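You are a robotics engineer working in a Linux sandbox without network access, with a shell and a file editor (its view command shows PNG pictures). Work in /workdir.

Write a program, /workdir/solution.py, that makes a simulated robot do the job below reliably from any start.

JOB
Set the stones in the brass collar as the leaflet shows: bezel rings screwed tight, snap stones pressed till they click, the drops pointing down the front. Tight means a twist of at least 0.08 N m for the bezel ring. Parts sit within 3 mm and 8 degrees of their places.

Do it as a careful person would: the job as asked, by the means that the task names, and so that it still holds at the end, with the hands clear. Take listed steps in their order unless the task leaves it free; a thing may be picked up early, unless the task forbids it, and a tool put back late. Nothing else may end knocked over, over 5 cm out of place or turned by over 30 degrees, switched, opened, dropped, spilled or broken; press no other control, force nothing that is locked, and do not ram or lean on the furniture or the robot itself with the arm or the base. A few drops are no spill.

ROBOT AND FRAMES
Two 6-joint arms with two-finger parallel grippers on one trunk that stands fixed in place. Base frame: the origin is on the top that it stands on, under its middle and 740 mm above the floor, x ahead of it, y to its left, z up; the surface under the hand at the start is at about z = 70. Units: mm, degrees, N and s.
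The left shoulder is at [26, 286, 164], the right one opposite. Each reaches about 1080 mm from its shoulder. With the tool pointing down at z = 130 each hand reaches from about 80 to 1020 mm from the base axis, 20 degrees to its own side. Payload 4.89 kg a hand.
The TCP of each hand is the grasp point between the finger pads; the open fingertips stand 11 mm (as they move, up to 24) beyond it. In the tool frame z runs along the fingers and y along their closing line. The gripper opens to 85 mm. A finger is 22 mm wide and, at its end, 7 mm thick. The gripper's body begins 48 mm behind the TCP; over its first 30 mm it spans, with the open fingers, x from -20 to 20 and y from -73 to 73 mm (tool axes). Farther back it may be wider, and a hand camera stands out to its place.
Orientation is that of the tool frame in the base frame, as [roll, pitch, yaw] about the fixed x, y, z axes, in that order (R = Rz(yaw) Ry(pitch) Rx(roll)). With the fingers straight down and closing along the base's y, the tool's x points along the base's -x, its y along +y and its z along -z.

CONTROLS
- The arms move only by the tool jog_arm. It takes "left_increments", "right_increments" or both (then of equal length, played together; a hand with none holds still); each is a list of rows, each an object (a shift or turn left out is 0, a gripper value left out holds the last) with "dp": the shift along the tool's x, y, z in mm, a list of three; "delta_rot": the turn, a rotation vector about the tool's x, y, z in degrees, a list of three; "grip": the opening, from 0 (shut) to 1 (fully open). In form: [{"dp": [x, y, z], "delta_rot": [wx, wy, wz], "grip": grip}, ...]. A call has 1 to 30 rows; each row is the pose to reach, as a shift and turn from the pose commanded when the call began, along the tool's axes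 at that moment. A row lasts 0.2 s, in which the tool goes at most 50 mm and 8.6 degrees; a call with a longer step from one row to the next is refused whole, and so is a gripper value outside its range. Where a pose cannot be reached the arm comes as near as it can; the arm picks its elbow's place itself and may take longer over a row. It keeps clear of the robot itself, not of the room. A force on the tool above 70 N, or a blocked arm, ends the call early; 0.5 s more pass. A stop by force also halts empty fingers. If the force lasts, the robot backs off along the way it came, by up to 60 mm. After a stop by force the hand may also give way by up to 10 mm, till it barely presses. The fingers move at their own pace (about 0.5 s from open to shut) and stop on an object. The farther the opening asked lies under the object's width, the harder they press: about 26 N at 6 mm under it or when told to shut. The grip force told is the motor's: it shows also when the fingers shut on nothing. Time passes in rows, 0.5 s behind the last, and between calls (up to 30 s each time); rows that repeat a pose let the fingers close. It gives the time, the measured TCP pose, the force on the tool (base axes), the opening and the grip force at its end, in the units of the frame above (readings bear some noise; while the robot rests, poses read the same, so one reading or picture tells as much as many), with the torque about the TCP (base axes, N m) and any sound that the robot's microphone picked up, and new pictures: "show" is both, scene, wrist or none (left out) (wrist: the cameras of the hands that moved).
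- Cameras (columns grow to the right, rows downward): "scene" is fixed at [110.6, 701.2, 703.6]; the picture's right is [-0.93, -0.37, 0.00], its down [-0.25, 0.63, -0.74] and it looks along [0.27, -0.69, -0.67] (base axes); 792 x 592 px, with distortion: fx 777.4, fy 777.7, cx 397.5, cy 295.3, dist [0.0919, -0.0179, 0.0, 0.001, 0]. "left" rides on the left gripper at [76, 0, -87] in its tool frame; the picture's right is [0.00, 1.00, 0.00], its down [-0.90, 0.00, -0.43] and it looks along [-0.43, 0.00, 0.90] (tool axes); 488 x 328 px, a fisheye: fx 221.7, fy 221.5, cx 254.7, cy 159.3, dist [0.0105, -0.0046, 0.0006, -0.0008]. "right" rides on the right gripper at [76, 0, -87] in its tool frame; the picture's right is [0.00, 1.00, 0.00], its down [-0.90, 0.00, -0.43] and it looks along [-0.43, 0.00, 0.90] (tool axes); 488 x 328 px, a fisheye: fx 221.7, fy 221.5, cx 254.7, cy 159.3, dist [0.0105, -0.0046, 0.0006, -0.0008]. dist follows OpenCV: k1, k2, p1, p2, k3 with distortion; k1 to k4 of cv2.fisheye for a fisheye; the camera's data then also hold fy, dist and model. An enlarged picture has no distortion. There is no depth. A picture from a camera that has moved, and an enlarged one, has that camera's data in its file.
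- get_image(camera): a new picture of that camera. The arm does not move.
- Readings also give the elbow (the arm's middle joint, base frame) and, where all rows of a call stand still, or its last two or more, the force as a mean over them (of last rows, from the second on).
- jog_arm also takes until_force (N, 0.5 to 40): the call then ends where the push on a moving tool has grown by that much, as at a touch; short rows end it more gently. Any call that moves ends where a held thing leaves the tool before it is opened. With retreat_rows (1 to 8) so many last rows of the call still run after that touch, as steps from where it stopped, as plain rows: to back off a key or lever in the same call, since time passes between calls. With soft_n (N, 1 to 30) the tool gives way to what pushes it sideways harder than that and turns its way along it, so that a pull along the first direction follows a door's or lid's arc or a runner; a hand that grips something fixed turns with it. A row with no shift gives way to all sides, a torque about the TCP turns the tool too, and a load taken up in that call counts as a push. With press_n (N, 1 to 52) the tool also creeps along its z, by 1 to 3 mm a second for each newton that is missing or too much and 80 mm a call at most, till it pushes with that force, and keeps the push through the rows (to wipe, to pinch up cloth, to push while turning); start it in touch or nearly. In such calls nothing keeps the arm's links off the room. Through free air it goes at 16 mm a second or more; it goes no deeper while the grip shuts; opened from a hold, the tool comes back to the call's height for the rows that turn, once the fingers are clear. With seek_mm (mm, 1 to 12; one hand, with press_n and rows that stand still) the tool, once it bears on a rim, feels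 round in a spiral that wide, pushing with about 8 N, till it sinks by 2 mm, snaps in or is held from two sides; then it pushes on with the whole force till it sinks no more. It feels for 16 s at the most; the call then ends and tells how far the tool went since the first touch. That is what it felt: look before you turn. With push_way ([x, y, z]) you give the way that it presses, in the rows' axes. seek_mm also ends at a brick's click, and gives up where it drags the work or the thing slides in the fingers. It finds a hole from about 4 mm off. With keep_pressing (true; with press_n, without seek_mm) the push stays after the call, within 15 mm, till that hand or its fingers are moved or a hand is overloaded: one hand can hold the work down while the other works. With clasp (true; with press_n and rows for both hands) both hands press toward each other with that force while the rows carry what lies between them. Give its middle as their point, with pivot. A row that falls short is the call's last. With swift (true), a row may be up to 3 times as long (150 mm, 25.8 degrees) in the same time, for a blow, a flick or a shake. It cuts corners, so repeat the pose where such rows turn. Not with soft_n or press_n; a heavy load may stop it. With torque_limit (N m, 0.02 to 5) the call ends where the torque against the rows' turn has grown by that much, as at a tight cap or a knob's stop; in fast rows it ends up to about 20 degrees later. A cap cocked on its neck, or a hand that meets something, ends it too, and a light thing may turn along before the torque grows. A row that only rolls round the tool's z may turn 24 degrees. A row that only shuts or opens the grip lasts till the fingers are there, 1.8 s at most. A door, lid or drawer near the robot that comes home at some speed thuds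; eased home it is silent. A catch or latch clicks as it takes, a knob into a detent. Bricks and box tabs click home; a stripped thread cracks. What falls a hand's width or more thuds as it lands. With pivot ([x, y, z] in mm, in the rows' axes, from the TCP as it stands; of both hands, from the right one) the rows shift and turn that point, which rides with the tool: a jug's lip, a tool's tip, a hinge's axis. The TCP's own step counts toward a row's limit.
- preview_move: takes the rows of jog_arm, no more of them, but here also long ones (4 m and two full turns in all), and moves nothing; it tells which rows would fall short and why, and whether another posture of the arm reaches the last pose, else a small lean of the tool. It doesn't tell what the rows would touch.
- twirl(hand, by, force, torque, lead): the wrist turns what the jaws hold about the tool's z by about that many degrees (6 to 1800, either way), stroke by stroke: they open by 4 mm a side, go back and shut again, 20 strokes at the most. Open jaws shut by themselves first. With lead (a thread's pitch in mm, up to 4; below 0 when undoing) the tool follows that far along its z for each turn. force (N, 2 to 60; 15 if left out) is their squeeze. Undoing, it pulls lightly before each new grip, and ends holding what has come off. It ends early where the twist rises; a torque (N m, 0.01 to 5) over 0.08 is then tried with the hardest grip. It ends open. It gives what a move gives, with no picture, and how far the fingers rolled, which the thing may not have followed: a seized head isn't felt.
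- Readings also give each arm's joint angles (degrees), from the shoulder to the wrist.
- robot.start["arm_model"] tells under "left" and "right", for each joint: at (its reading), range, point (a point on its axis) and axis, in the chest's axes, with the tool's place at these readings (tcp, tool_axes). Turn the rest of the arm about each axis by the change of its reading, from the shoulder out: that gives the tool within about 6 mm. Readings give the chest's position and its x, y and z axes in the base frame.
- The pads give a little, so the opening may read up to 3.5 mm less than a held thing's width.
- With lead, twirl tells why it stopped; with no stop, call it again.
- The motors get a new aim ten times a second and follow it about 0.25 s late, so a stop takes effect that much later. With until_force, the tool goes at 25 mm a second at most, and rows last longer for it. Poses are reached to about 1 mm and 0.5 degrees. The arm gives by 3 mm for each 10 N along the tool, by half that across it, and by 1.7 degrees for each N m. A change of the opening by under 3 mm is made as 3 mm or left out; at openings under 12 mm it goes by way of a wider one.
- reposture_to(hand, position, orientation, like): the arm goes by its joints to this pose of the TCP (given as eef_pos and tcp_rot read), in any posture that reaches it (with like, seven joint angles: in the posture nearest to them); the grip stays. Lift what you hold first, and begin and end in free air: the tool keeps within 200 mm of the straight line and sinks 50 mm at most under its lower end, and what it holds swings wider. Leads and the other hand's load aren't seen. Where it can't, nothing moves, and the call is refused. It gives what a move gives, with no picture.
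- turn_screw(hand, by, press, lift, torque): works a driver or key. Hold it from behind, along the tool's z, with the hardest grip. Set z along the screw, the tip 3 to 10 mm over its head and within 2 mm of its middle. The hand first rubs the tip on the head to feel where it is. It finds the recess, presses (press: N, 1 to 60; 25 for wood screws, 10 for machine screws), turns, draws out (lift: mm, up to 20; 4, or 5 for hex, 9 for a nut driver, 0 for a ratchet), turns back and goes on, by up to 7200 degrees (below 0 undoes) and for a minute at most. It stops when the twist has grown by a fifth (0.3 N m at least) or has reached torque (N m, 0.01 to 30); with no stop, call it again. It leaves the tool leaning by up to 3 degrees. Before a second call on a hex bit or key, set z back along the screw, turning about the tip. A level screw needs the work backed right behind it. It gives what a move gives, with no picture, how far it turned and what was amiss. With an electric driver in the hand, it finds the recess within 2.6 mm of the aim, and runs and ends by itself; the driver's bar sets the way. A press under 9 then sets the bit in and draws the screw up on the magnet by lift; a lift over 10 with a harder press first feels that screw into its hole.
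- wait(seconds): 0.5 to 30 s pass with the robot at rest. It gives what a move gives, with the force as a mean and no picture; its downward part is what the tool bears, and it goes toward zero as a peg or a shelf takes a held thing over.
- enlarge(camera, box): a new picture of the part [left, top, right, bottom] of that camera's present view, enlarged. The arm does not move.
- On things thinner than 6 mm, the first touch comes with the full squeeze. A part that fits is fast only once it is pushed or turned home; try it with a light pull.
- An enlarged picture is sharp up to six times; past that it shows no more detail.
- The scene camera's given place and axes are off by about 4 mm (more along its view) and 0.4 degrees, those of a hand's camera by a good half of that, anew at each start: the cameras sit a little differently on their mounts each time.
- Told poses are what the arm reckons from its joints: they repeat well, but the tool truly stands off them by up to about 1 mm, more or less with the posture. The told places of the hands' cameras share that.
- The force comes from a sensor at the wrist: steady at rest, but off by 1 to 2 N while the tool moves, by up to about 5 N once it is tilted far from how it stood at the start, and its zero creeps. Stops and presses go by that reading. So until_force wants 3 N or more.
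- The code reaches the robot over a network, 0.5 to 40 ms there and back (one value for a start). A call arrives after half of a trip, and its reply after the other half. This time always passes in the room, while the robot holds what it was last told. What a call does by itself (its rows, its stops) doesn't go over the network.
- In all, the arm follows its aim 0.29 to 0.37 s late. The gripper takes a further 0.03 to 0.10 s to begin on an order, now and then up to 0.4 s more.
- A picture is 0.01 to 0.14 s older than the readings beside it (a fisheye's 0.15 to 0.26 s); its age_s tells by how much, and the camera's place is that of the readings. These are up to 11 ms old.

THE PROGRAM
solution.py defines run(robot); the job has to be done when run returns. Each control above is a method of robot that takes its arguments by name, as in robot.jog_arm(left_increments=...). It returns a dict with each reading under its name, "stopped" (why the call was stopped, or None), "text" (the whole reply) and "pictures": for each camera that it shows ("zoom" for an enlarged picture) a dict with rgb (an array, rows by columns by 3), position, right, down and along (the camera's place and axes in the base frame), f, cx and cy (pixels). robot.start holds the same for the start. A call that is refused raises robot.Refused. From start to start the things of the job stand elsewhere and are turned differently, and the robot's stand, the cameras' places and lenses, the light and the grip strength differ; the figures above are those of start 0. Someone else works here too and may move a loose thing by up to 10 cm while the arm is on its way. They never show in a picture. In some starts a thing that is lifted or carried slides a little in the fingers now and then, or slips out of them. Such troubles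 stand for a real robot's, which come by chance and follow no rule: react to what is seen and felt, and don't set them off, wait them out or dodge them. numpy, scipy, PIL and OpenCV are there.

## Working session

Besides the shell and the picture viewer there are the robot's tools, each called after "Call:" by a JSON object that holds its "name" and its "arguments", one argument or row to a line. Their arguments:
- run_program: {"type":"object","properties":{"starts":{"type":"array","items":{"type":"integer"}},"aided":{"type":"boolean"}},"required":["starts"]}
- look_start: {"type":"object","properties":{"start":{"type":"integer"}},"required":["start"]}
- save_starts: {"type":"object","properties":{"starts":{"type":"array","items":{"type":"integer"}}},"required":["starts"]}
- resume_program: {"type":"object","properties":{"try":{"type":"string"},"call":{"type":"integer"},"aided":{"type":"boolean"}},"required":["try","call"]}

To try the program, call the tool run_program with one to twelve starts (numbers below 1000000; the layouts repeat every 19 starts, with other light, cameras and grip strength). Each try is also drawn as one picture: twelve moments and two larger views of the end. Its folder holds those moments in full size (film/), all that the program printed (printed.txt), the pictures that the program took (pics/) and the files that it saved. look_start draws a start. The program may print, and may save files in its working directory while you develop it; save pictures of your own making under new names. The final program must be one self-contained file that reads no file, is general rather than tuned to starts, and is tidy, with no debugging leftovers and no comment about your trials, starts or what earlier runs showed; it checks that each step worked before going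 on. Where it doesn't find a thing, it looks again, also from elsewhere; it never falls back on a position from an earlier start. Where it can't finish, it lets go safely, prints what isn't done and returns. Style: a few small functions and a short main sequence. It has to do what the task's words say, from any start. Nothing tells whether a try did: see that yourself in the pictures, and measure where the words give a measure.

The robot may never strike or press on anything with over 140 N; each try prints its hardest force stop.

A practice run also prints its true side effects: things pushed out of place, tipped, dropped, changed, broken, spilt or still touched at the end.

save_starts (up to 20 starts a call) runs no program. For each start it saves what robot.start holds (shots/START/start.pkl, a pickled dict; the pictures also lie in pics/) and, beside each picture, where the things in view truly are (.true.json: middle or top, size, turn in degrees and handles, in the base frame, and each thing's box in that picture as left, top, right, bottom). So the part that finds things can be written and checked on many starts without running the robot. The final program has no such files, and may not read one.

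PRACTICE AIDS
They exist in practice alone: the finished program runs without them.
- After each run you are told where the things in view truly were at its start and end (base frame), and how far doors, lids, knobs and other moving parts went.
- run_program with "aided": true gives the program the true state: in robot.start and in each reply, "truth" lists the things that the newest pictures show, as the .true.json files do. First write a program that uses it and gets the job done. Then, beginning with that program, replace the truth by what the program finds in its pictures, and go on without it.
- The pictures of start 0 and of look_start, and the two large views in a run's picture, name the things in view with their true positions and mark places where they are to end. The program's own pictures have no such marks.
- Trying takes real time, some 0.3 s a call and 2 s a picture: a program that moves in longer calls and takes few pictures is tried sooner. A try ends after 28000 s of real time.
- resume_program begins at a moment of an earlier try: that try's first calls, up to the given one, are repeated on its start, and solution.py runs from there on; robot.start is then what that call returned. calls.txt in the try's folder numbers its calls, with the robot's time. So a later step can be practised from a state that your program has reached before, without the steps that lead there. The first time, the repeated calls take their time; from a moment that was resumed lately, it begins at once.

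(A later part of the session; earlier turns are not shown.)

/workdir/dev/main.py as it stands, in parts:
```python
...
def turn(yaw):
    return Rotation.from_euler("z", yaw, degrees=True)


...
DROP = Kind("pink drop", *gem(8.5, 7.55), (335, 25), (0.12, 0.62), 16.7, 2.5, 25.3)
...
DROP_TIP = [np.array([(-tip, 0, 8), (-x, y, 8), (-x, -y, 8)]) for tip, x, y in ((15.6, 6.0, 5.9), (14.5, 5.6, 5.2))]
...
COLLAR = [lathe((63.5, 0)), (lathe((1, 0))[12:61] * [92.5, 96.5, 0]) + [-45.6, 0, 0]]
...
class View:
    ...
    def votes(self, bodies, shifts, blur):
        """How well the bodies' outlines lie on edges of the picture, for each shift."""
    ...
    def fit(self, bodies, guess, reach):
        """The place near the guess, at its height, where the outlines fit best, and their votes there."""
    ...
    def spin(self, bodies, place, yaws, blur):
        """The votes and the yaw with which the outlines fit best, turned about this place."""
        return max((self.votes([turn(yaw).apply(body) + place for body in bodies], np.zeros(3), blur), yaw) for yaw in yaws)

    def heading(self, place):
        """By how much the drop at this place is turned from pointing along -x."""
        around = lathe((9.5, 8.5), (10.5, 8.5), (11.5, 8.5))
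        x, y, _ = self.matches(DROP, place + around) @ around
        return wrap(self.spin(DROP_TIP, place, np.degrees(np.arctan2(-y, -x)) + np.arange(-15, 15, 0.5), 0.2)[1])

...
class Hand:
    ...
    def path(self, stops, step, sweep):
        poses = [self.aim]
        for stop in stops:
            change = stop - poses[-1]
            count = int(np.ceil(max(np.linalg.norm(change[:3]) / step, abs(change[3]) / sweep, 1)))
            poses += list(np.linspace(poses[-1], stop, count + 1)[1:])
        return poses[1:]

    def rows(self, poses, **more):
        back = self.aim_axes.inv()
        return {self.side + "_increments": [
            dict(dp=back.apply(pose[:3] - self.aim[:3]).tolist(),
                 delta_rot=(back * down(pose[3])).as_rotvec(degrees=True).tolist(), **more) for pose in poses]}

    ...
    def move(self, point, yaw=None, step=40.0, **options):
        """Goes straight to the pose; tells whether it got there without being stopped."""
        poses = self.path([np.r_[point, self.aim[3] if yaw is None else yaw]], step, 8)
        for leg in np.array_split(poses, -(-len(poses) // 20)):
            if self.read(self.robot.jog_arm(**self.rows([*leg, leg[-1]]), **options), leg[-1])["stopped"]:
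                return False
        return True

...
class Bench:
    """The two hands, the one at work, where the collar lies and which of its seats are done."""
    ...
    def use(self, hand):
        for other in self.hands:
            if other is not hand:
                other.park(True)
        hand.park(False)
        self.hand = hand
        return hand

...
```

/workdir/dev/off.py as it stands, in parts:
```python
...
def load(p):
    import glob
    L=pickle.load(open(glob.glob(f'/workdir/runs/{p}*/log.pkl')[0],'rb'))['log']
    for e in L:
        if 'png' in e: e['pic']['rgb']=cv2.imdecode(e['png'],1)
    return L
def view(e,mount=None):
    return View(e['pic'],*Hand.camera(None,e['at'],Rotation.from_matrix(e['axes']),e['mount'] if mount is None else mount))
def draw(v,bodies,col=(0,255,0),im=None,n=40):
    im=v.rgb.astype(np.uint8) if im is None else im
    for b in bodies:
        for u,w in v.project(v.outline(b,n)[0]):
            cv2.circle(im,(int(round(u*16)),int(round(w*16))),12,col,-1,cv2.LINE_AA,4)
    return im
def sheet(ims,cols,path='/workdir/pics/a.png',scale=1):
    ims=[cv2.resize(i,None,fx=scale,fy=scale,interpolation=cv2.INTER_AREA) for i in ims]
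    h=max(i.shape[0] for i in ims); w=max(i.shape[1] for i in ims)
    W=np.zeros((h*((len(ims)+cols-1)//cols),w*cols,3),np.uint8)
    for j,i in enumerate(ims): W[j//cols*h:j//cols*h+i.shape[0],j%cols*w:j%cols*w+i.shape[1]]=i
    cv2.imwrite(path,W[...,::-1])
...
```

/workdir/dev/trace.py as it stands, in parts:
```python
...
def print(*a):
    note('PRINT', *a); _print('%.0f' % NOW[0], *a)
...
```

View /workdir/pics/a.png

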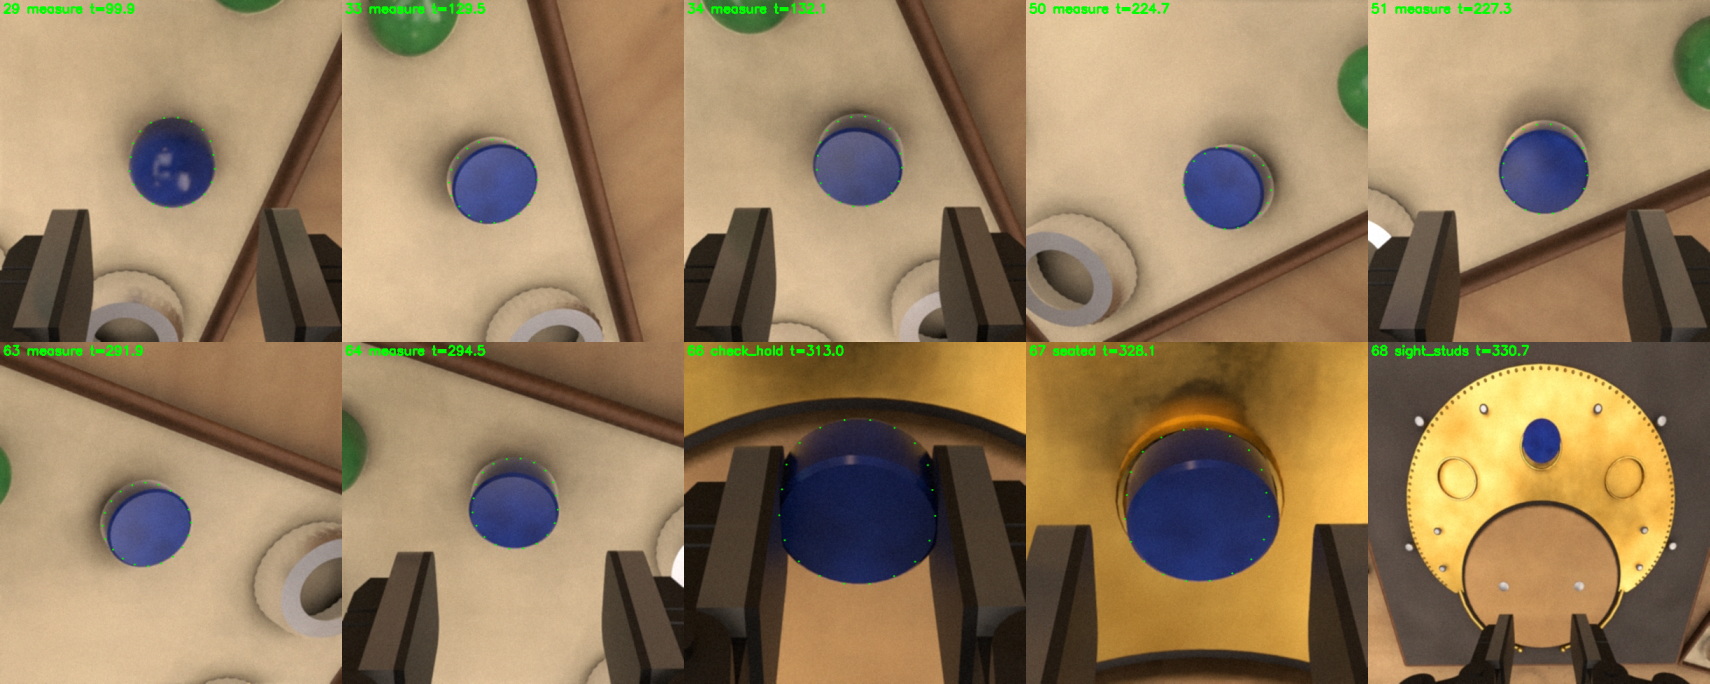

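```bash
cd /workdir/runs/022_start151; awk '$1>=530 && $1<=845' trace.txt | grep -v "measure pink.*\(21\.\|24\.\|28\.\| 0\.\) *\] d" | cut -c1-190
```

```text
 533.4    l screw_tight<set_part<w<fill_seats [ 266.5 -105.9   53.7] yaw -137.5 gap 49.3 F [0.4, 0.0, -0.7] fingers rolled: 684.0 | strokes: 6 | stopped: the twist at the wrist rose to the t
 534.7    l grip<let_go<screw_tight<set_part [ 266.5 -106.    53.7] yaw -137.5 gap 40.0 F [0.3, -0.3, -0.6]  off 0.1
 535.9 set_part DONE right bezel ring
 540.2 locate (True, 'left', array([311.57, -51.43,  -2.63]), 71)
 550.7    peaks #72 pink drop [([208.0, -294.0], 0.94, 1.0), ([218.0, -342.0], 0.89, 1.0)]
 559.5 choose_grip ('left', (np.float64(-4.700489918608895), np.int64(-18)))
 560.7    l grip<measure<w<fetch [300.2 278.4 329.9] yaw 0.1 gap 28.2 F [0.0, 0.0, -0.3]  off 0.0
 564.4    l move<go<measure<w [ 235.4 -226.6  116.9] yaw -5.0 gap 28.2 F [0.2, 0.0, -0.6]  off 3.8
 564.4 PRINT left pink drop: the hand did not get where it was sent
 565.6    l grip<let_go<put_aside<fill_seats [ 235.5 -226.5  116.9] yaw -5.0 gap 24.0 F [0.3, 0.0, -1.0]  off 0.1
 567.7 locate (True, 'left', array([311.57, -51.34,  -2.62]), 73)
 567.7    part #74 seated pink drop [230.18  -9.15  25.3 ] d [-1.79  4.09] votes 0.22 col 0.00 head -175.5 NONE
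 579.5    peaks #75 pink drop [([208.0, -294.0], 0.95, 1.0), ([218.0, -342.0], 0.89, 1.0)]
 588.4 choose_grip ('left', (np.float64(5.0), np.int64(-9)))
 590.3    l grip<measure<w<fetch [300.  281.  330.4] yaw 0.0 gap 28.2 F [-0.2, 0.0, 0.0]  off 1.1
 596.5    part #76 measure pink drop [ 206.74 -294.59    4.  ] d [-1.26 -0.59] votes 0.92 col 1.00 head 12.2 
 596.5    part #77 measure pink drop [ 207.02 -294.63    4.  ] d [ 0.28 -0.04] votes 0.97 col 1.00 head 12.5 
 596.5 measure [ 207.02 -294.63    4.  ]
 602.1    l grip<close_on<pick_up<w [ 208.5 -293.5   76.8] yaw 5.0 gap 28.2 F [0.3, -0.1, -0.3]  off 1.1
 611.9    l grip<close_on<pick_up<w [ 206.6 -294.5   31.7] yaw 3.8 gap 16.6 F [0.3, -0.2, -0.2]  off 0.9
 613.4 pick_up [-0.51 -0.   27.7 ]
 616.6 locate (True, 'left', array([311.34, -51.93,  -2.6 ]), 78)
 616.6    part #79 check_hold pink drop [266.76 -20.42  49.  ] d [-0.59 -0.11] votes 0.51 col 0.83 head -3.8 
 616.6 check_hold (array([ 0.04, -0.22, 27.7 ]), np.float64(-7.869355495119038))
 625.8    l move<touch<touch<lower_onto [231.8 -13.5  52.6] yaw -10.9 gap 16.6 F [0.4, -0.3, 0.3] stopped in row 9 (left hand): TOUCH 
 625.8    DEPTH pink drop 24.9 xy [0.04 0.14]
 627.1    l grip<let_go<set_part<w [231.9 -13.5  52.5] yaw -10.9 gap 23.7 F [0.1, -0.3, -0.2]  off 0.1
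 628.3    part #80 seated pink drop [232.06 -13.89  25.3 ] d [ 0.34 -0.04] votes 0.48 col 1.00 head -6.0 
 631.6    l grip<press_home<set_part<w [232.1 -13.7  76. ] yaw -10.9 gap 0.0 F [0.3, -0.2, -0.8]  off 0.4
 638.9    l move<touch<touch<press_home [231.7 -13.6  62. ] yaw -10.9 gap 0.0 F [0.3, -0.1, 0.0] stopped in row 8 (left hand): TOUCH 
 641.1    l press_home<set_part<w<fill_seats [231.6 -13.3  60.4] yaw -10.9 gap 0.0 F [-6.9, 4.3, 24.0] heard: snap 
 642.4    l move<rise<press_home<set_part [232.2 -13.2  66.7] yaw -10.9 gap 0.0 F [0.0, -0.3, -1.0]  off 9.3
 643.5 set_part DONE left pink drop
 645.1 locate (True, 'left', array([311.45, -51.21,  -2.62]), 81)
 649.2    l move<park<use<search [297.5 279.2 331.5] yaw 0.3 gap 0.0 F [0.1, -0.2, -0.7]  off 3.0
 655.6    peaks #82 pink drop [([218.0, -342.0], 0.9, 1.0)]
 664.4 choose_grip ('left', (np.float64(-149.6488179916043), np.int64(198)))
 665.8    l grip<measure<w<fetch [299.2 279.9 330. ] yaw 0.0 gap 28.2 F [0.3, 0.1, -0.4]  off 0.8
 672.9    part #83 measure pink drop [ 217.91 -343.35    4.  ] d [-0.09 -1.35] votes 0.97 col 1.00 head 12.7 
 672.9    part #84 measure pink drop [ 218.23 -342.89    4.  ] d [0.32 0.46] votes 0.95 col 1.00 head 12.5 
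 672.9 measure [ 218.23 -342.89    4.  ]
 679.2    l grip<close_on<pick_up<w [ 219.1 -342.3   77.2] yaw -149.5 gap 28.2 F [-0.1, 0.3, -0.7]  off 0.2
 684.9    l grip<close_on<pick_up<w [ 218.3 -343.1   30.4] yaw -149.5 gap 16.6 F [-0.1, 0.0, -0.1]  off 0.2
 686.6 pick_up [ 0.23 -0.   26.4 ]
 689.6 locate (True, 'left', array([312.3 , -51.73,  -2.71]), 85)
 689.6    part #86 check_hold pink drop [194.76 -91.55  48.2 ] d [-0.21  0.08] votes 0.78 col 0.79 head -8.7 
 689.6 check_hold (array([ 0.05, -0.13, 26.4 ]), np.float64(204.19114829260633))
 697.6    l move<touch<touch<lower_onto [229.2 -82.7  51.4] yaw -158.7 gap 16.6 F [-0.4, 0.1, -0.2] stopped in row 9 (left hand): TOUCH 
 697.6    DEPTH pink drop 25.0 xy [-0.32 -0.36]
 698.9    l grip<let_go<set_part<w [229.2 -82.7  51.4] yaw -158.7 gap 23.7 F [0.2, 0.1, -0.4]  off 0.0
 700.2    part #87 seated pink drop [229.72 -82.38  25.3 ] d [ 0.22 -0.11] votes 0.62 col 1.00 head 3.3 
 700.2 PRINT right pink drop: it does not lie on its seat
 703.0    l grip<let_go<put_aside<fill_seats [229.3 -82.4  76. ] yaw -158.7 gap 23.7 F [-0.1, 0.4, -1.0]  off 0.3
 707.9 locate (True, 'left', array([311.62, -51.51,  -2.64]), 88)
 707.9    part #89 seated pink drop [229.23 -82.18  25.3 ] d [ 0.39 -0.02] votes 0.81 col 1.00 head 3.3 
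 712.8    peaks #90 pink drop [([234.0, -14.0], 0.73, 1.0), ([230.0, -86.0], 0.68, 1.0)]
 722.6 choose_grip ('right', (np.float64(12.434320357651984), np.int64(9)))
 724.2    r grip<measure<w<fetch [ 300.5 -280.   329.2] yaw 0.0 gap 27.2 F [-0.1, -0.3, -0.3]  off 0.9
 729.4    part #91 measure pink drop [238.46 -89.06   4.  ] d [ 8.46 -3.06] votes 0.51 col 1.00 head -8.5 
 729.4    part #92 measure pink drop [231.46 -93.34   4.  ] d [-7.   -4.28] votes 0.38 col 0.00 head -103.6 NONE
 729.4 measure [229.59 -82.08  24.  ]
 734.8    r grip<close_on<pick_up<w [230.3 -86.1  76.9] yaw 12.4 gap 27.2 F [0.0, -0.6, -0.1]  off 1.0
 739.6    r grip<close_on<pick_up<w [229.5 -82.2  50.5] yaw 11.6 gap 16.6 F [-0.1, -0.4, 0.6]  off 0.2
 740.8 pick_up [-0.02  0.   26.5 ]
 742.1 locate (True, 'right', array([312.3 , -51.26,  -2.64]), 93)
 742.1    part #94 check_hold pink drop [264.   -78.47  49.2 ] d [0.48 0.02] votes 0.76 col 1.00 head -2.1 
 742.1 check_hold (array([-0.5 , -0.04, 26.5 ]), np.float64(8.481196004137615))
 753.5    r move<touch<touch<lower_onto [229.4 -82.   50.3] yaw 5.7 gap 16.6 F [1.0, -0.4, 0.2] stopped in row 10 (right hand): TOUCH 
 753.5    DEPTH pink drop 23.8 xy [ 0.42 -0.08]
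 756.0 locate (True, 'right', array([312.  , -51.4 ,  -2.64]), 95)
 756.0    part #96 check_hold pink drop [264.51 -78.51  49.4 ] d [ 0.01 -0.03] votes 0.77 col 1.00 head -2.6 
 756.0 check_hold (array([-0.52, -0.07, 26.5 ]), np.float64(8.401951167257579))
 768.5    DEPTH pink drop 23.8 xy [0.08 0.19]
 771.0 locate (True, 'right', array([312.11, -51.37,  -2.64]), 97)
 771.0    part #98 check_hold pink drop [264.55 -79.25  49.8 ] d [0.05 0.02] votes 0.75 col 1.00 head -2.5 
 771.0 check_hold (array([-0.56, -0.06, 26.5 ]), np.float64(8.308192994407563))
 783.3    r move<touch<touch<lower_onto [227.9 -82.4  50.3] yaw 5.8 gap 16.6 F [0.5, -0.7, 0.7] stopped in row 10 (right hand): TOUCH 
 783.3    DEPTH pink drop 23.8 xy [ 0.41 -0.39]
 785.8 locate (True, 'right', array([310.54, -51.84,  -2.64]), 99)
 785.8    part #100 check_hold pink drop [264.67 -78.88  49.  ] d [-0.05  0.03] votes 0.75 col 1.00 head -2.6 
 785.8 check_hold (array([-0.52, -0.02, 26.5 ]), np.float64(8.228948157527526))
 797.7    r move<touch<touch<lower_onto [226.7 -81.   52.4] yaw 5.8 gap 16.6 F [0.4, 0.0, -0.3] stopped in row 8 (right hand): TOUCH 
 797.7    DEPTH pink drop 25.9 xy [-0.66  0.31]
 799.0    r grip<let_go<set_part<w [226.7 -81.   52.4] yaw 5.8 gap 24.0 F [-0.4, 0.0, -0.6]  off 0.0
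 800.2    part #101 seated pink drop [226.37 -80.88  25.3 ] d [-1.4  1.6] votes 0.64 col 1.00 head -34.0 
 800.2 PRINT right pink drop: it does not lie on its seat
 803.1    r grip<let_go<put_aside<fill_seats [226.6 -81.2  76.3] yaw 5.8 gap 24.0 F [-0.4, -0.1, -0.9]  off 0.4
 804.7 locate (True, 'right', array([309.33, -50.49,  -2.86]), 102)
 804.7    part #103 seated pink drop [226.44 -80.63  25.3 ] d [0.   0.18] votes 0.71 col 1.00 head -34.0 
 817.5    peaks #104 pink drop [([226.0, -86.0], 0.7, 1.0), ([230.0, -14.0], 0.69, 1.0)]
 827.2 choose_grip ('right', (np.float64(-10.0), np.int64(25)))
 828.5    r grip<measure<w<fetch [ 300.1 -280.7  329.7] yaw 0.0 gap 28.2 F [0.0, -0.4, -0.2]  off 0.8
 833.2    part #105 measure pink drop [234.73 -73.62   4.  ] d [ 8.73 12.38] votes 0.71 col 1.00 head -25.9 
 833.2    part #106 measure pink drop [236.17 -65.54   4.  ] d [1.44 8.08] votes 0.37 col 0.00 head 70.6 NONE
 833.2 measure [226.69 -80.83  24.  ]
 838.4    r grip<close_on<pick_up<w [225.6 -87.2  75.5] yaw -9.9 gap 28.2 F [-0.2, -0.9, -0.5]  off 1.4
 841.5    r move<go<close_on<pick_up [227.  -80.3  55.5] yaw -7.9 gap 27.5 F [-0.8, -1.6, 0.3] stopped in row 8 (right hand): TOUCH 
 841.5 PRINT right pink drop: stopped in row 8 (right hand): the force on the tool changed by as much as was asked; the commanded pose now lies on the row's line, as far along as the tool go
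 842.8    r grip<let_go<put_aside<fill_seats [227.  -80.3  55.5] yaw -7.9 gap 23.7 F [-0.1, -0.7, -0.4]  off 0.0
```

```bash
cd /workdir/dev; cat > vh.py <<'EOF'
from off import *
ims=[]
for a in sys.argv[1:]:
    r,i=a.split(':'); L=load(r); e=L[int(i)]; v=view(e); im=v.rgb.astype(np.uint8)
    name,p=e['fits'][0]
    h=v.heading(p)
    im=draw(v,[turn(h).apply(b)+p for b in DROP_TIP],im=im,n=20)
    im=draw(v,[b+p for b in DROP.bodies],im=im,n=20,col=(0,255,255))
    cv2.putText(im,f"{r[-3:]} {i} {e['tag']} h={h:.1f}",(4,18),0,0.6,(0,255,0),2); ims.append(im)
sheet(ims,min(len(ims),4),scale=0.9)
EOF
grep -h "check_hold pink\|seated pink" ../runs/022_start143/trace.txt | cut -c1-140; python vh.py 022_start151:79 022_start151:80 022_start151:86 022_start151:87 022_start151:94 022_start151:101 022_start151:103 022_start151:84
```

```text
 616.3    part #76 check_hold pink drop [265.   -25.86  49.2 ] d [0.17 0.  ] votes 0.51 col 0.96 head -6.6 
 631.2    part #77 seated pink drop [232.22 -14.23  25.3 ] d [0.62 0.22] votes 0.48 col 1.00 head 4.6 
 635.8    part #79 seated pink drop [231.96 -14.27  25.3 ] d [0.41 0.11] votes 0.71 col 1.00 head 4.5 
 670.4    part #84 check_hold pink drop [265.37 -20.17  48.8 ] d [-0.44 -0.09] votes 0.46 col 1.00 head -0.8 
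 681.2    part #85 seated pink drop [232.03 -13.17  25.3 ] d [0.29 1.01] votes 0.45 col 1.00 head -5.0 
 770.3    part #96 check_hold pink drop [263.58 -72.21  49.2 ] d [ 0.12 -0.11] votes 1.06 col 1.00 head -13.7 
 785.2    part #98 seated pink drop [225.55 -81.55  25.3 ] d [-4.2   0.34] votes 0.24 col 0.00 head 171.0 NONE
 824.4    part #103 check_hold pink drop [264.71 -76.69  49.1 ] d [-0.09 -0.05] votes 0.89 col 1.00 head -2.0 
 838.4    part #104 seated pink drop [229.95 -81.59  25.3 ] d [ 0.17 -0.04] votes 0.67 col 1.00 head -1.5 
```

View /workdir/pics/a.png

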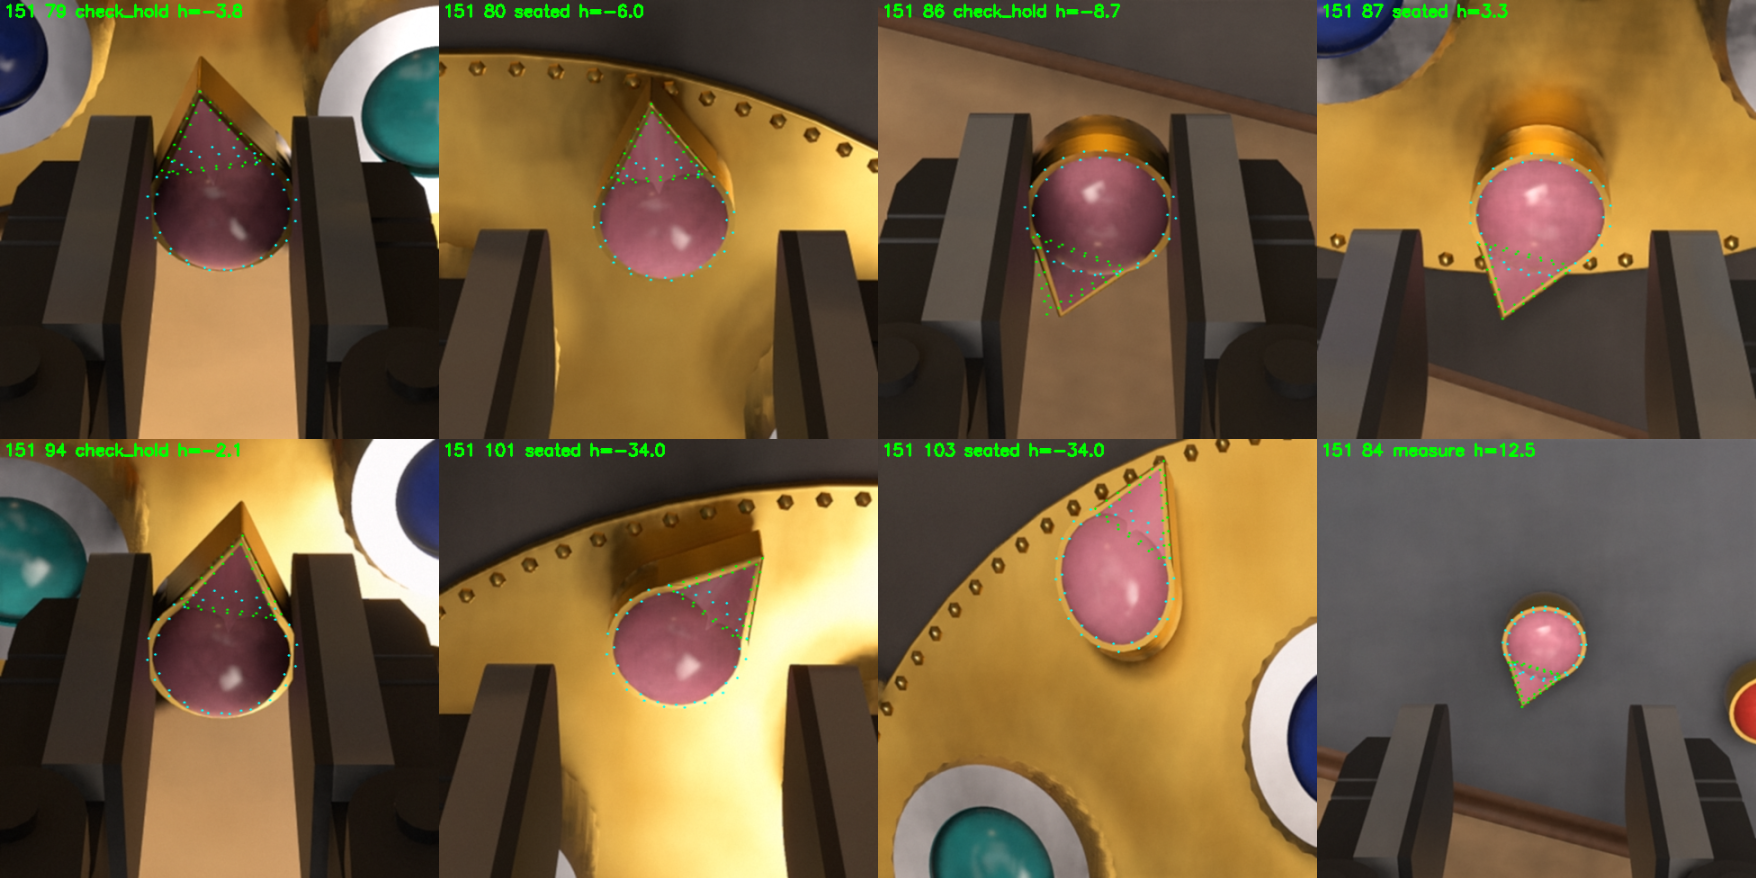

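```bash
cd /workdir/runs; echo 150; awk '$1>=440 && $1<=830' 022_start150/trace.txt | grep -v "measure" | grep "screw\|PRINT\|DEPTH\|seated bez\|choose\|DONE\|close_on" | cut -c1-260; for s in 145 147; do echo $s; grep -B2 "PRINT" 022_start$s/trace.txt | cut -c1-200; done
```

```text
150
 479.6    l screw_tight<set_part<w<fill_seats [268.6 107.1  54.5] yaw -128.6 gap 49.1 F [0.6, 0.4, -0.1] fingers rolled: 678.0 | strokes: 6 | stopped: the twist at the wrist rose to the torque asked for 
 480.9    l grip<let_go<screw_tight<set_part [268.7 107.1  54.4] yaw -128.6 gap 39.9 F [1.0, 0.2, 0.1]  off 0.1
 482.2 set_part DONE left bezel ring
 490.3 choose_grip ('left', (np.int64(0), np.int64(0)))
 501.3    l grip<close_on<pick_up<w [315.3 346.3  76.4] yaw 0.0 gap 44.1 F [0.8, 0.2, 0.4]  off 0.9
 511.3    l grip<close_on<pick_up<w [316.7 347.   34.6] yaw -0.2 gap 32.8 F [0.7, 0.0, 0.3]  off 0.8
 529.6    DEPTH bezel ring 25.8 xy [0.34 0.02]
 532.2    part #70 seated bezel ring [265.56  -4.16  25.6 ] d [0.49 0.18] votes 1.08 col 1.00  
 534.6    l grip<close_on<screw_tight<set_part [265.8  -4.2  75.5] yaw -2.5 gap 43.7 F [0.8, -0.1, -0.3]  off 0.5
 539.2    l grip<close_on<screw_tight<set_part [265.5  -4.3  56.2] yaw -2.5 gap 32.8 F [-0.1, -2.3, 0.8]  off 0.6
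 585.8    l screw_tight<set_part<w<fill_seats [265.4  -4.5  62.8] yaw -22.8 gap 0.0 F [1.0, -0.2, 0.4] fingers rolled: 560.0 | strokes: 4 | stopped: the grip shut on nothing 
 588.0    l screw_tight<set_part<w<fill_seats [265.4  -4.5  62.8] yaw -22.8 gap 0.0 F [0.8, -0.2, 0.4] fingers rolled: 0.0 | strokes: 0 | stopped: the jaws are shut, and hold nothing 
 590.2    l screw_tight<set_part<w<fill_seats [265.4  -4.5  62.8] yaw -22.8 gap 0.0 F [1.1, -0.4, 0.5] fingers rolled: 0.0 | strokes: 0 | stopped: the jaws are shut, and hold nothing 
 590.2 PRINT right bezel ring: it does not get tight
 594.1    part #72 seated bezel ring [266.58  -4.51  25.6 ] d [0.14 0.55] votes 1.80 col 1.00  
 597.8    l grip<close_on<screw_tight<set_part [338.1  49.  125.7] yaw -2.5 gap 44.1 F [0.5, -0.1, -0.1]  off 0.7
 602.9    l grip<close_on<screw_tight<set_part [266.7  -5.9  62.8] yaw -2.7 gap 0.4 F [0.0, -1.5, 14.2]  off 7.3
 604.6    l grip<close_on<screw_tight<set_part [266.1  -3.8  56. ] yaw -2.7 gap 44.1 F [0.7, -0.1, 0.4]  off 7.1
 604.6 PRINT right bezel ring: the fingers did not close on it
 608.6    part #74 seated bezel ring [266.97  -5.08  25.6 ] d [0.16 0.59] votes 1.79 col 1.00  
 612.4    l grip<close_on<screw_tight<set_part [339.1  49.2 125.3] yaw -1.6 gap 44.1 F [0.4, -0.2, -0.3]  off 0.4
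 621.8    l grip<close_on<screw_tight<set_part [266.7  -4.9  55.8] yaw -1.6 gap 31.9 F [0.5, -0.3, 0.3]  off 0.8
 638.6    l screw_tight<set_part<w<fill_seats [266.9  -4.7  54.8] yaw -101.8 gap 48.1 F [0.5, -0.5, 0.2] fingers rolled: 153.0 | strokes: 3 | stopped: the twist at the wrist rose to the torque asked for 
 659.5    l screw_tight<set_part<w<fill_seats [266.5  -4.6  55.3] yaw -9.6 gap 50.0 F [0.7, -0.1, 0.3] fingers rolled: -273.0 | strokes: 3 
 688.1    l screw_tight<set_part<w<fill_seats [266.1  -4.9  54.3] yaw -59.0 gap 49.6 F [0.8, -0.5, 0.3] fingers rolled: 266.0 | strokes: 4 | stopped: the twist at the wrist rose to the torque asked for 
 720.5    l screw_tight<set_part<w<fill_seats [266.6  -4.7  54.6] yaw -33.3 gap 48.3 F [0.8, -0.3, 0.1] fingers rolled: -386.0 | strokes: 4 
 759.3    l screw_tight<set_part<w<fill_seats [266.3  -6.   54. ] yaw -72.4 gap 48.1 F [1.2, -0.3, 0.1] fingers rolled: 375.0 | strokes: 5 | stopped: the twist at the wrist rose to the torque asked for 
 793.1    l screw_tight<set_part<w<fill_seats [265.1  -4.3  55. ] yaw 62.5 gap 50.0 F [1.0, -0.3, 0.1] fingers rolled: -495.0 | strokes: 4 
 793.1 PRINT right bezel ring: it does not get tight
 798.2    part #76 seated bezel ring [264.83  -4.02  25.6 ] d [0.2  0.35] votes 1.66 col 1.00  
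 801.9    l grip<close_on<screw_tight<set_part [339.5  49.2 124.3] yaw -1.5 gap 44.1 F [0.0, -0.7, 0.0]  off 0.8
 811.3    l grip<close_on<screw_tight<set_part [264.1  -3.7  55.9] yaw -1.5 gap 32.8 F [0.5, 0.4, 0.9]  off 0.8
145
 694.6    l grip<measure<w<fetch [299.7 279.8 330.5] yaw 0.0 gap 27.3 F [-0.4, -0.1, 1.3]  off 0.6
 698.5    l move<go<measure<w [ 279.7 -235.   117.8] yaw 0.3 gap 27.3 F [0.0, 0.2, 0.8]  off 4.0
 698.5 PRINT left red stone: the hand did not get where it was sent
147
 253.5    l grip<close_on<pick_up<w [339.7 280.5  37.5] yaw -0.3 gap 30.8 F [-2.3, 0.1, 9.5]  off 2.2
 254.5    l move<go<pick_up<w [339.  280.5  63.3] yaw 0.0 gap 0.0 F [-0.3, 0.2, -0.4] stopped in row 3 (left hand): the held thing left the tool; the commanded pose is now the measured one 
 254.5 PRINT middle bezel ring: stopped in row 3 (left hand): the held thing left the tool; the commanded pose is now the measured one
--
 888.3    l grip<measure<w<fetch [299.9 279.6 329.5] yaw 0.0 gap 24.8 F [-1.1, -0.6, 0.1]  off 0.6
 892.5    l move<go<measure<w [ 305.7 -283.3  114.6] yaw -0.4 gap 24.8 F [-1.0, -0.6, 0.0]  off 3.6
 892.5 PRINT left pearl: the hand did not get where it was sent
--
 916.8    l grip<measure<w<fetch [300.  280.3 330.1] yaw 0.0 gap 24.8 F [-1.1, -0.2, -0.3]  off 0.3
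 921.4    l move<go<measure<w [ 255.7 -419.2  115.1] yaw -44.8 gap 24.8 F [-0.7, 0.2, 0.0]  off 3.5
 921.4 PRINT left pearl: the hand did not get where it was sent
```

```bash
cd /workdir/dev; python - <<'EOF'
from off import *
L=load('022_start144'); ims=[]
for e in L:
    v=view(e); c=e['P']
    neck,s=v.fit(COLLAR[:1],c,170); votes,yaw=v.spin(COLLAR,neck,range(-60,61),1.0)
    print(c,neck,s,votes,yaw, 'true', v.votes([b+[244.6,-100,24] for b in COLLAR[:1]],np.zeros(3),1.0), v.spin(COLLAR,np.array([244.6,-100,24]),range(-10,11),1.0))
    ims.append(draw(v,[turn(yaw).apply(b)+neck for b in COLLAR]))
sheet(ims,4,scale=0.8)
EOF
```

```text
[300.   0.  24.] [372.44  28.24  24.  ] 0.50246614 0.2369182 37 true 0.11205384 (np.float32(0.098365866), 9)
[230. 140.  24.] [372.37  28.97  24.  ] 0.5113693 0.24993603 51 true 0.11261908 (np.float32(0.10258385), 0)
[ 230. -140.   24.] [372.72  26.49  24.  ] 0.55139595 0.2945582 -22 true 0.122539945 (np.float32(0.123127215), 1)
[380. 140.  24.] [372.62  28.38  24.  ] 0.48726833 0.24591422 44 true 0.08541887 (np.float32(0.07642709), 1)
```

View /workdir/pics/a.png

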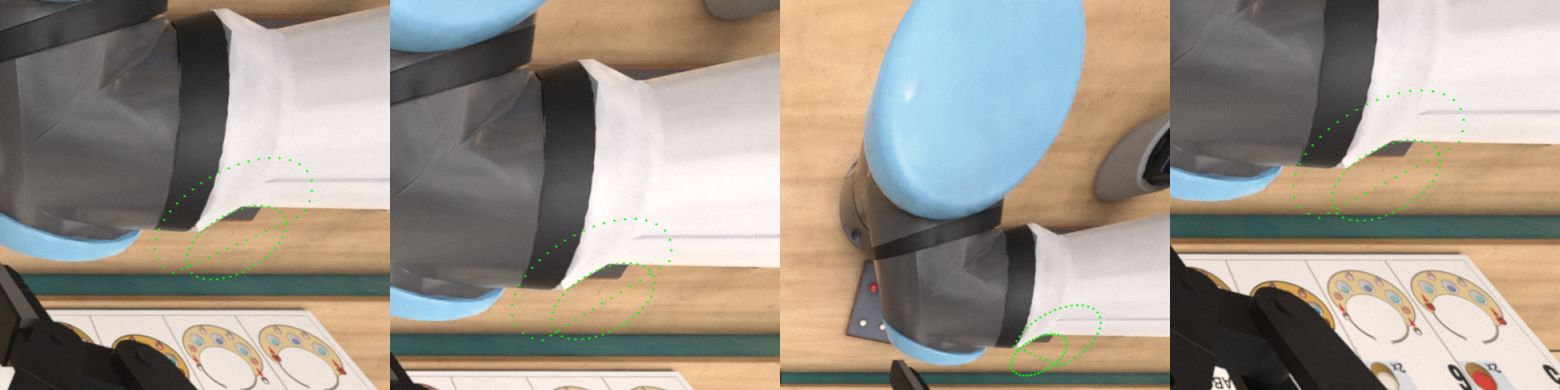

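```bash
cd /workdir; cat runs/022_start144/trace.txt | cut -c1-220 | head; python - <<'EOF'
import pickle
for s in range(19):
    r=pickle.load(open(f'shots/{s}/start.pkl','rb'))
    print(s, r['left_eef_pos'], r['left_joint angles'], r['right_eef_pos'], r['right_joint angles'])
EOF
```

```text
   9.4    r move<find_collar<w<prepare [ 223.5 -501.1  279.8] yaw 0.0 gap 85.3 F [-0.2, -0.5, -0.1]  off 509.4
  12.3    r move<find_collar<w<prepare [ 223.6 -501.3  279.8] yaw 0.0 gap 85.3 F [0.0, -0.6, 0.0]  off 643.3
  15.1    r move<find_collar<w<prepare [ 223.6 -501.3  279.8] yaw 0.0 gap 85.3 F [-0.3, -0.5, -0.2]  off 364.8
  17.5    r move<find_collar<w<prepare [ 223.6 -501.3  279.8] yaw -0.0 gap 85.3 F [-0.2, -0.7, 0.1]  off 662.0
  17.5 PRINT Stopped: the collar is not to be seen
  20.2    r move<park<run<run [ 223.6 -501.3  279.8] yaw -0.0 gap 85.3 F [-0.3, -0.5, 0.0]  off 239.4
  21.0    r move<park<run<run [ 223.6 -501.3  279.8] yaw 0.0 gap 85.3 F [-0.2, -0.4, 0.1]  off 449.3
  21.0 PRINT Not done: middle lapis stone
  21.0 PRINT Not done: left turquoise stone
  21.0 PRINT Not done: right turquoise stone
0 [537.8, 159.8, 293.5] [14.3, 5.2, 0.0, 92.4, 97.6, 90.0, 14.3] [604.9, -409.6, 322.6] [-13.1, 5.0, 0.0, 88.3, 93.3, 90.0, -13.1]
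1 [522.3, 204.7, 349.5] [9.7, 0.0, 0.0, 89.6, 89.6, 90.0, 9.7] [504.8, -245.9, 281.1] [5.1, -3.8, 0.0, 103.3, 99.6, 90.0, 5.2]
2 [534.8, 169.9, 273.3] [13.3, 4.6, 0.0, 96.1, 100.7, 90.0, 13.2] [592.1, -362.0, 344.8] [-8.2, 3.5, 0.0, 86.7, 90.3, 90.2, -8.1]
3 [630.5, 230.8, 311.9] [5.5, 12.9, 0.0, 80.7, 93.6, 90.1, 5.5] [597.9, -277.0, 308.0] [1.0, 6.8, 0.0, 88.5, 95.3, 90.0, 1.0]
4 [545.2, 132.1, 303.0] [16.9, 7.8, 0.0, 88.0, 95.9, 90.0, 16.9] [614.1, -331.7, 330.7] [-4.7, 7.2, 0.0, 84.7, 92.0, 90.0, -4.6]
5 [479.8, 397.3, 306.5] [-15.6, -12.5, 0.0, 107.0, 94.3, 90.0, -15.5] [559.5, -39.1, 256.9] [25.0, 17.5, 0.0, 82.8, 100.4, 90.0, 25.0]
6 [514.4, 493.4, 304.8] [-26.1, -6.7, 0.0, 102.4, 95.7, 90.0, -26.2] [389.0, -5.6, 362.6] [36.9, 2.7, 0.0, 85.0, 87.7, 90.0, 36.9]
7 [625.8, 233.5, 262.0] [5.2, 13.0, 0.0, 87.9, 100.9, 90.0, 5.1] [569.2, -245.3, 338.8] [4.5, 4.0, 0.0, 87.1, 91.1, 90.0, 4.5]
8 [569.6, 198.7, 287.2] [9.5, 7.0, 0.0, 91.3, 98.2, 90.0, 9.4] [667.9, -367.0, 306.2] [-7.6, 14.2, 0.0, 79.9, 94.2, 90.1, -7.6]
9 [553.8, 389.7, 311.7] [-12.2, -2.0, 0.0, 97.1, 95.1, 90.0, -12.3] [616.9, -91.6, 271.8] [18.6, 19.8, 0.0, 77.6, 97.3, 90.0, 18.6]
10 [525.3, 198.3, 320.5] [10.4, 0.8, 0.0, 93.0, 93.8, 90.0, 10.4] [571.2, -255.8, 293.7] [3.3, 4.3, 0.0, 93.3, 97.6, 90.0, 3.4]
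11 [473.5, 33.6, 273.9] [29.4, 8.6, 0.0, 91.4, 100.1, 90.0, 29.3] [560.5, -475.7, 360.7] [-21.8, -0.9, 0.0, 88.9, 88.1, 90.0, -21.7]
12 [612.1, 334.6, 312.2] [-5.0, 7.0, 0.0, 87.7, 94.7, 90.0, -5.1] [544.1, -136.9, 314.7] [16.5, 7.3, 0.0, 86.9, 94.2, 90.0, 16.5]
13 [546.9, 125.4, 315.4] [17.5, 8.4, 0.0, 85.6, 94.0, 89.9, 17.6] [480.6, -289.8, 278.3] [-0.5, -9.1, 0.0, 108.4, 99.2, 90.0, -0.5]
14 [540.6, 150.8, 286.0] [15.2, 6.3, 0.0, 92.3, 98.6, 90.0, 15.2] [541.8, -298.2, 288.3] [-1.4, -1.3, 0.0, 99.9, 98.7, 90.0, -1.5]
15 [474.6, 14.3, 267.5] [31.0, 10.7, 0.0, 89.9, 100.6, 90.0, 31.0] [497.0, -391.9, 275.9] [-14.0, -9.5, 0.0, 109.1, 99.7, 90.1, -14.1]
16 [533.4, 173.2, 273.4] [13.0, 4.3, 0.0, 96.4, 100.6, 90.0, 13.0] [502.9, -342.2, 278.8] [-7.4, -7.8, 0.0, 107.2, 99.4, 90.0, -7.4]
17 [526.9, 477.9, 292.1] [-23.7, -5.1, 0.0, 102.9, 97.8, 90.0, -23.7] [552.2, -96.8, 288.8] [20.1, 11.5, 0.0, 85.8, 97.3, 90.0, 20.2]
18 [533.5, 171.9, 338.1] [13.1, 3.5, 0.0, 87.7, 91.1, 90.0, 13.1] [506.6, -241.5, 346.2] [5.7, -4.0, 0.0, 94.0, 89.9, 90.0, 5.7]
```

View /workdir/runs/022_start144/film.png

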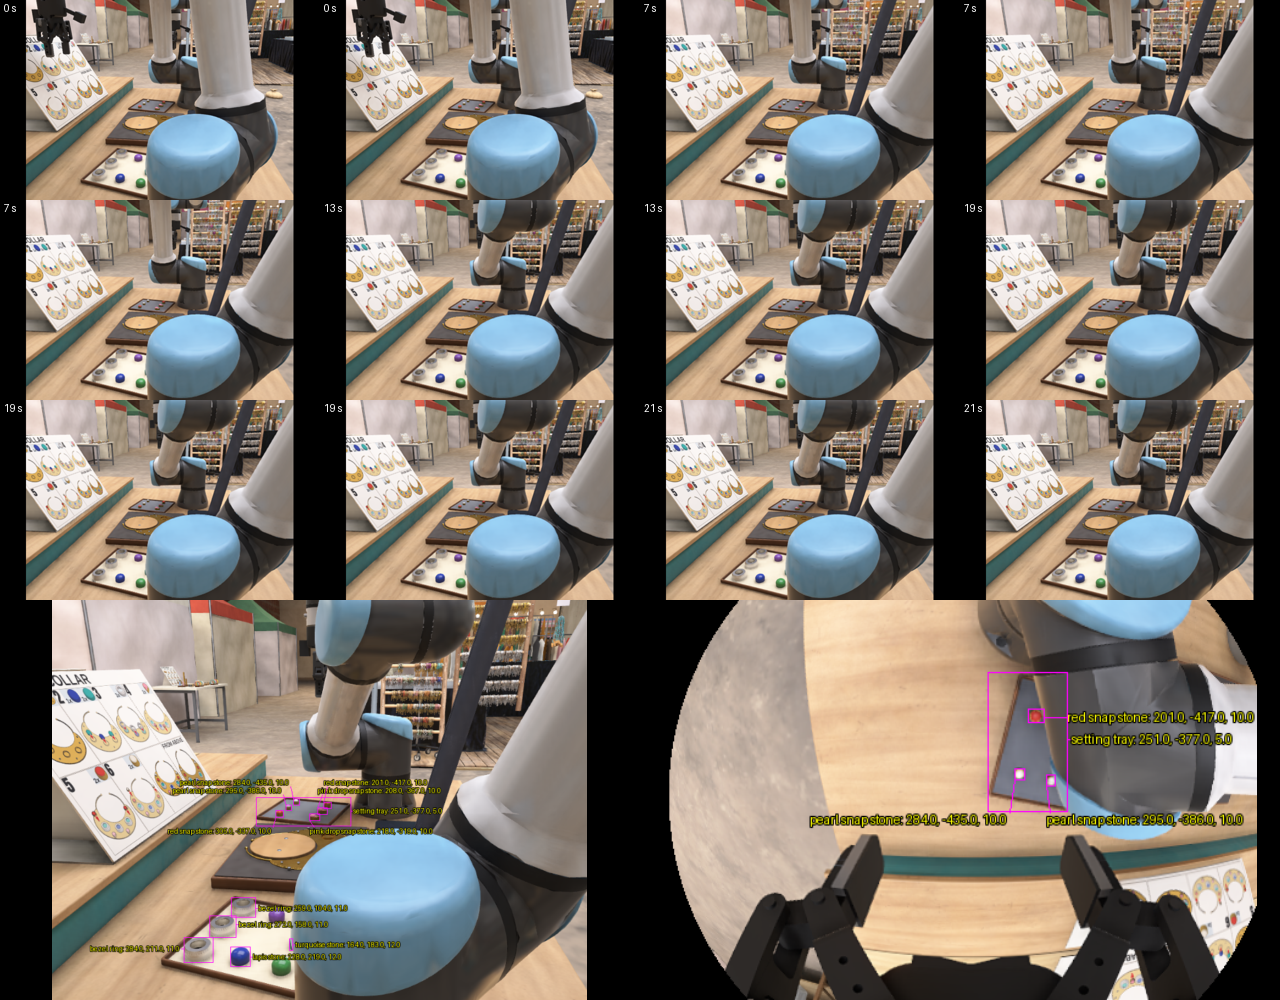

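```bash
cd /workdir; cat runs/022_start144/calls.txt | head -8; cat > dev/x3.py <<'EOF'

np.set_printoptions(precision=1, suppress=True, linewidth=250)
def run(robot):
    b = Bench(robot)
    j = robot.jog_arm
    class R:
        def __getattr__(s, n): return getattr(robot, n)
        def jog_arm(s, **k):
            r = j(**k); side = [x for x in k if 'incr' in x][0].split('_')[0]
            print(side, len(k[side + '_increments']), np.array(k[side + '_increments'][-1]['dp']), r['time'], r[side + '_eef_pos'], r[side + '_tcp_rot'], r[side + '_joint angles'], r['stopped'], [l for l in r['text'].split('\n') if not l.startswith(('left', 'right', 'time', 'chest'))])
            return r
    for h in b.hands: h.robot = R()
    for h in b.hands: h.move([min(h.at[0], 380), *h.at[1:]], 0)
    h = b.use(b.hands[1])
    print(robot.preview_move(**h.rows(h.path([np.r_[300, 0, 330, 0]], 40, 8)))['text'][:900])
    h.move((300, 0, 330), 0)
    print(robot.preview_move(**h.rows(h.path([np.r_[300, 0, 330, 0]], 40, 8)))['text'][:900])
    r = robot.reposture_to(hand='right', position=[300, 0, 330], orientation=[180, 0, 180], like=[40, -10, 0, 100, 90, 90, 40])
    print(r['time'], r['right_eef_pos'], r['right_joint angles'], r['stopped'])
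    print(robot.start['arm_model']['right'])
EOF
cat dev/main.py dev/x3.py > solution.py
```

```text
1 1.4 s jog_arm
2 2.4 s jog_arm
3 4.8 s jog_arm
4 7.4 s jog_arm
5 9.4 s jog_arm
6 10.5 s wait
7 10.5 s enlarge
8 12.3 s jog_arm
```

Call:
{"name": "run_program", "arguments": {
  "starts": [144]
}}

```text
start 144: the program ran to its end; ended at 13 s after 8 calls; force stops 0; side effects: none; picture: runs/023_start144/film.png
truly, at the start (base frame, mm): turquoise stone middle [152.0, 134.0, 12.0], turned -103.0 degrees; lapis stone middle [228.0, 219.0, 12.0], turned -103.0 degrees; turquoise stone middle [164.0, 183.0, 12.0], turned -103.0 degrees; bezel ring middle [284.0, 211.0, 11.0], turned -103.0 degrees; bezel ring middle [272.0, 158.0, 11.0], turned -103.0 degrees; bezel ring middle [259.0, 104.0, 11.0], turned -103.0 degrees; pink drop snap stone middle [218.0, -319.0, 10.0], turned -102.0 degrees; pink drop snap stone middle [208.0, -367.0, 10.0], turned -102.0 degrees; red snap stone middle [201.0, -417.0, 10.0], turned -102.0 degrees; red snap stone middle [305.0, -337.0, 10.0], turned -102.0 degrees; pearl snap stone middle [295.0, -386.0, 10.0], turned -102.0 degrees; pearl snap stone middle [284.0, -435.0, 10.0], turned -102.0 degrees; leaflet middle [542.0, -100.0, 203.0], turned -90.0 degrees; leaflet middle [773.0, -100.0, 203.0], turned 90.0 degrees; amethyst stone middle [206.0, 121.0, 12.0], turned -103.0 degrees; brass collar middle [210.0, -100.0, 25.0], turned -90.0 degrees
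truly, at the end (base frame, mm): turquoise stone middle [152.0, 134.0, 12.0], turned -103.0 degrees; lapis stone middle [228.0, 219.0, 12.0], turned -103.0 degrees; turquoise stone middle [164.0, 183.0, 12.0], turned -103.0 degrees; bezel ring middle [284.0, 211.0, 11.0], turned -103.0 degrees; bezel ring middle [272.0, 158.0, 11.0], turned -103.0 degrees; bezel ring middle [259.0, 104.0, 11.0], turned -103.0 degrees; pink drop snap stone middle [218.0, -319.0, 10.0], turned -102.0 degrees; pink drop snap stone middle [208.0, -367.0, 10.0], turned -102.0 degrees; red snap stone middle [201.0, -417.0, 10.0], turned -102.0 degrees; red snap stone middle [305.0, -337.0, 10.0], turned -102.0 degrees; pearl snap stone middle [295.0, -386.0, 10.0], turned -102.0 degrees; pearl snap stone middle [284.0, -435.0, 10.0], turned -102.0 degrees; leaflet middle [542.0, -100.0, 203.0], turned -90.0 degrees; brass collar middle [210.0, -100.0, 25.0], turned -90.0 degrees; amethyst stone middle [206.0, 121.0, 12.0], turned -103.0 degrees; stone tray middle [217.0, 170.0, 5.0], turned -103.0 degrees
left 4 [95.2 -0.  -0.2] 1.4 [379.8, 0.5, 289.7] [180.0, 0.1, 180.0] [38.0, 3.0, 0.0, 95.4, 98.5, 90.0, 38.0] None []
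right 2 [0. 0. 0.] 2.4 [182.5, -765.5, 254.0] [179.9, 0.0, 180.0] [-91.9, -19.9, 0.0, 119.8, 99.9, 90.1, -91.9] None []
left 9 [ 80.  279.4 -40.1] 4.8 [299.3, 279.6, 329.9] [-179.9, 0.1, 180.0] [1.5, -35.2, 0.0, 116.3, 81.2, 89.9, 1.5] None []
left 10 [ 170.  -90. -260.] 7.4 [130.4, 189.9, 590.0] [180.0, 0.1, 180.0] [39.2, -24.2, 0.0, 68.5, 44.4, 90.1, 39.3] None []
right hand would fall short: row 7, 8, 9, 10, 11, 12, 13, 14, 15, 16, 17, 18, 19, 20 (row 7: the arm would meet the robot's body; short by 4.0 mm and 0.0 degrees; another posture of the arm reaches the last pose)
right 21 [-117.5  765.5  -76. ] 9.4 [223.5, -500.6, 279.9] [-179.8, -0.1, -180.0] [-73.4, -55.6, 0.0, 128.1, 72.7, 90.1, -73.4] None []
right hand would fall short: row 1, 2, 3, 4, 5, 6, 7, 8, 9, 10, 11, 12, 13 (row 1: the arm would meet the robot's body; short by 39.0 mm and 0.0 degrees; another posture of the arm reaches the last pose)
12.7 [299.8, -0.1, 329.5] [44.1, -3.7, 0.0, 96.1, 92.4, 89.9, 44.2] None
{'at': [-91.87, -19.85, 0.0, 119.79, 99.86, 90.05, -91.85], 'range': [[-170.0, 170.0], [-95.0, 112.0], [0.0, 0.0], [2.0, 164.0], [-66.0, 273.0], [-170.0, 170.0], [-175.0, 175.0]], 'point': [[60.0, -420.0, 0.0], [197.9, -424.5, 0.0], [197.9, -424.5, 0.0], [71.7, -276.0, 399.8], [59.1, -661.9, 332.2], [186.0, -666.0, 332.2], [182.7, -765.8, 232.0]], 'axis': [[0.0, 0.0, 1.0], [0.9995, -0.0326, 0.0], [0.0, 0.0, 0.0], [0.9995, -0.0326, 0.0], [-0.9995, 0.0326, 0.0], [0.0326, 0.9995, 0.0013], [-0.0008, 0.0014, -1.0]], 'slides': [False, False, False, False, False, False, False], 'tcp': [182.6, -765.6, 90.0], 'tool_axes': [[-1.0, 0.0003, 0.0008], [0.0003, 1.0, 0.0014], [-0.0008, 0.0014, -1.0]]}
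```

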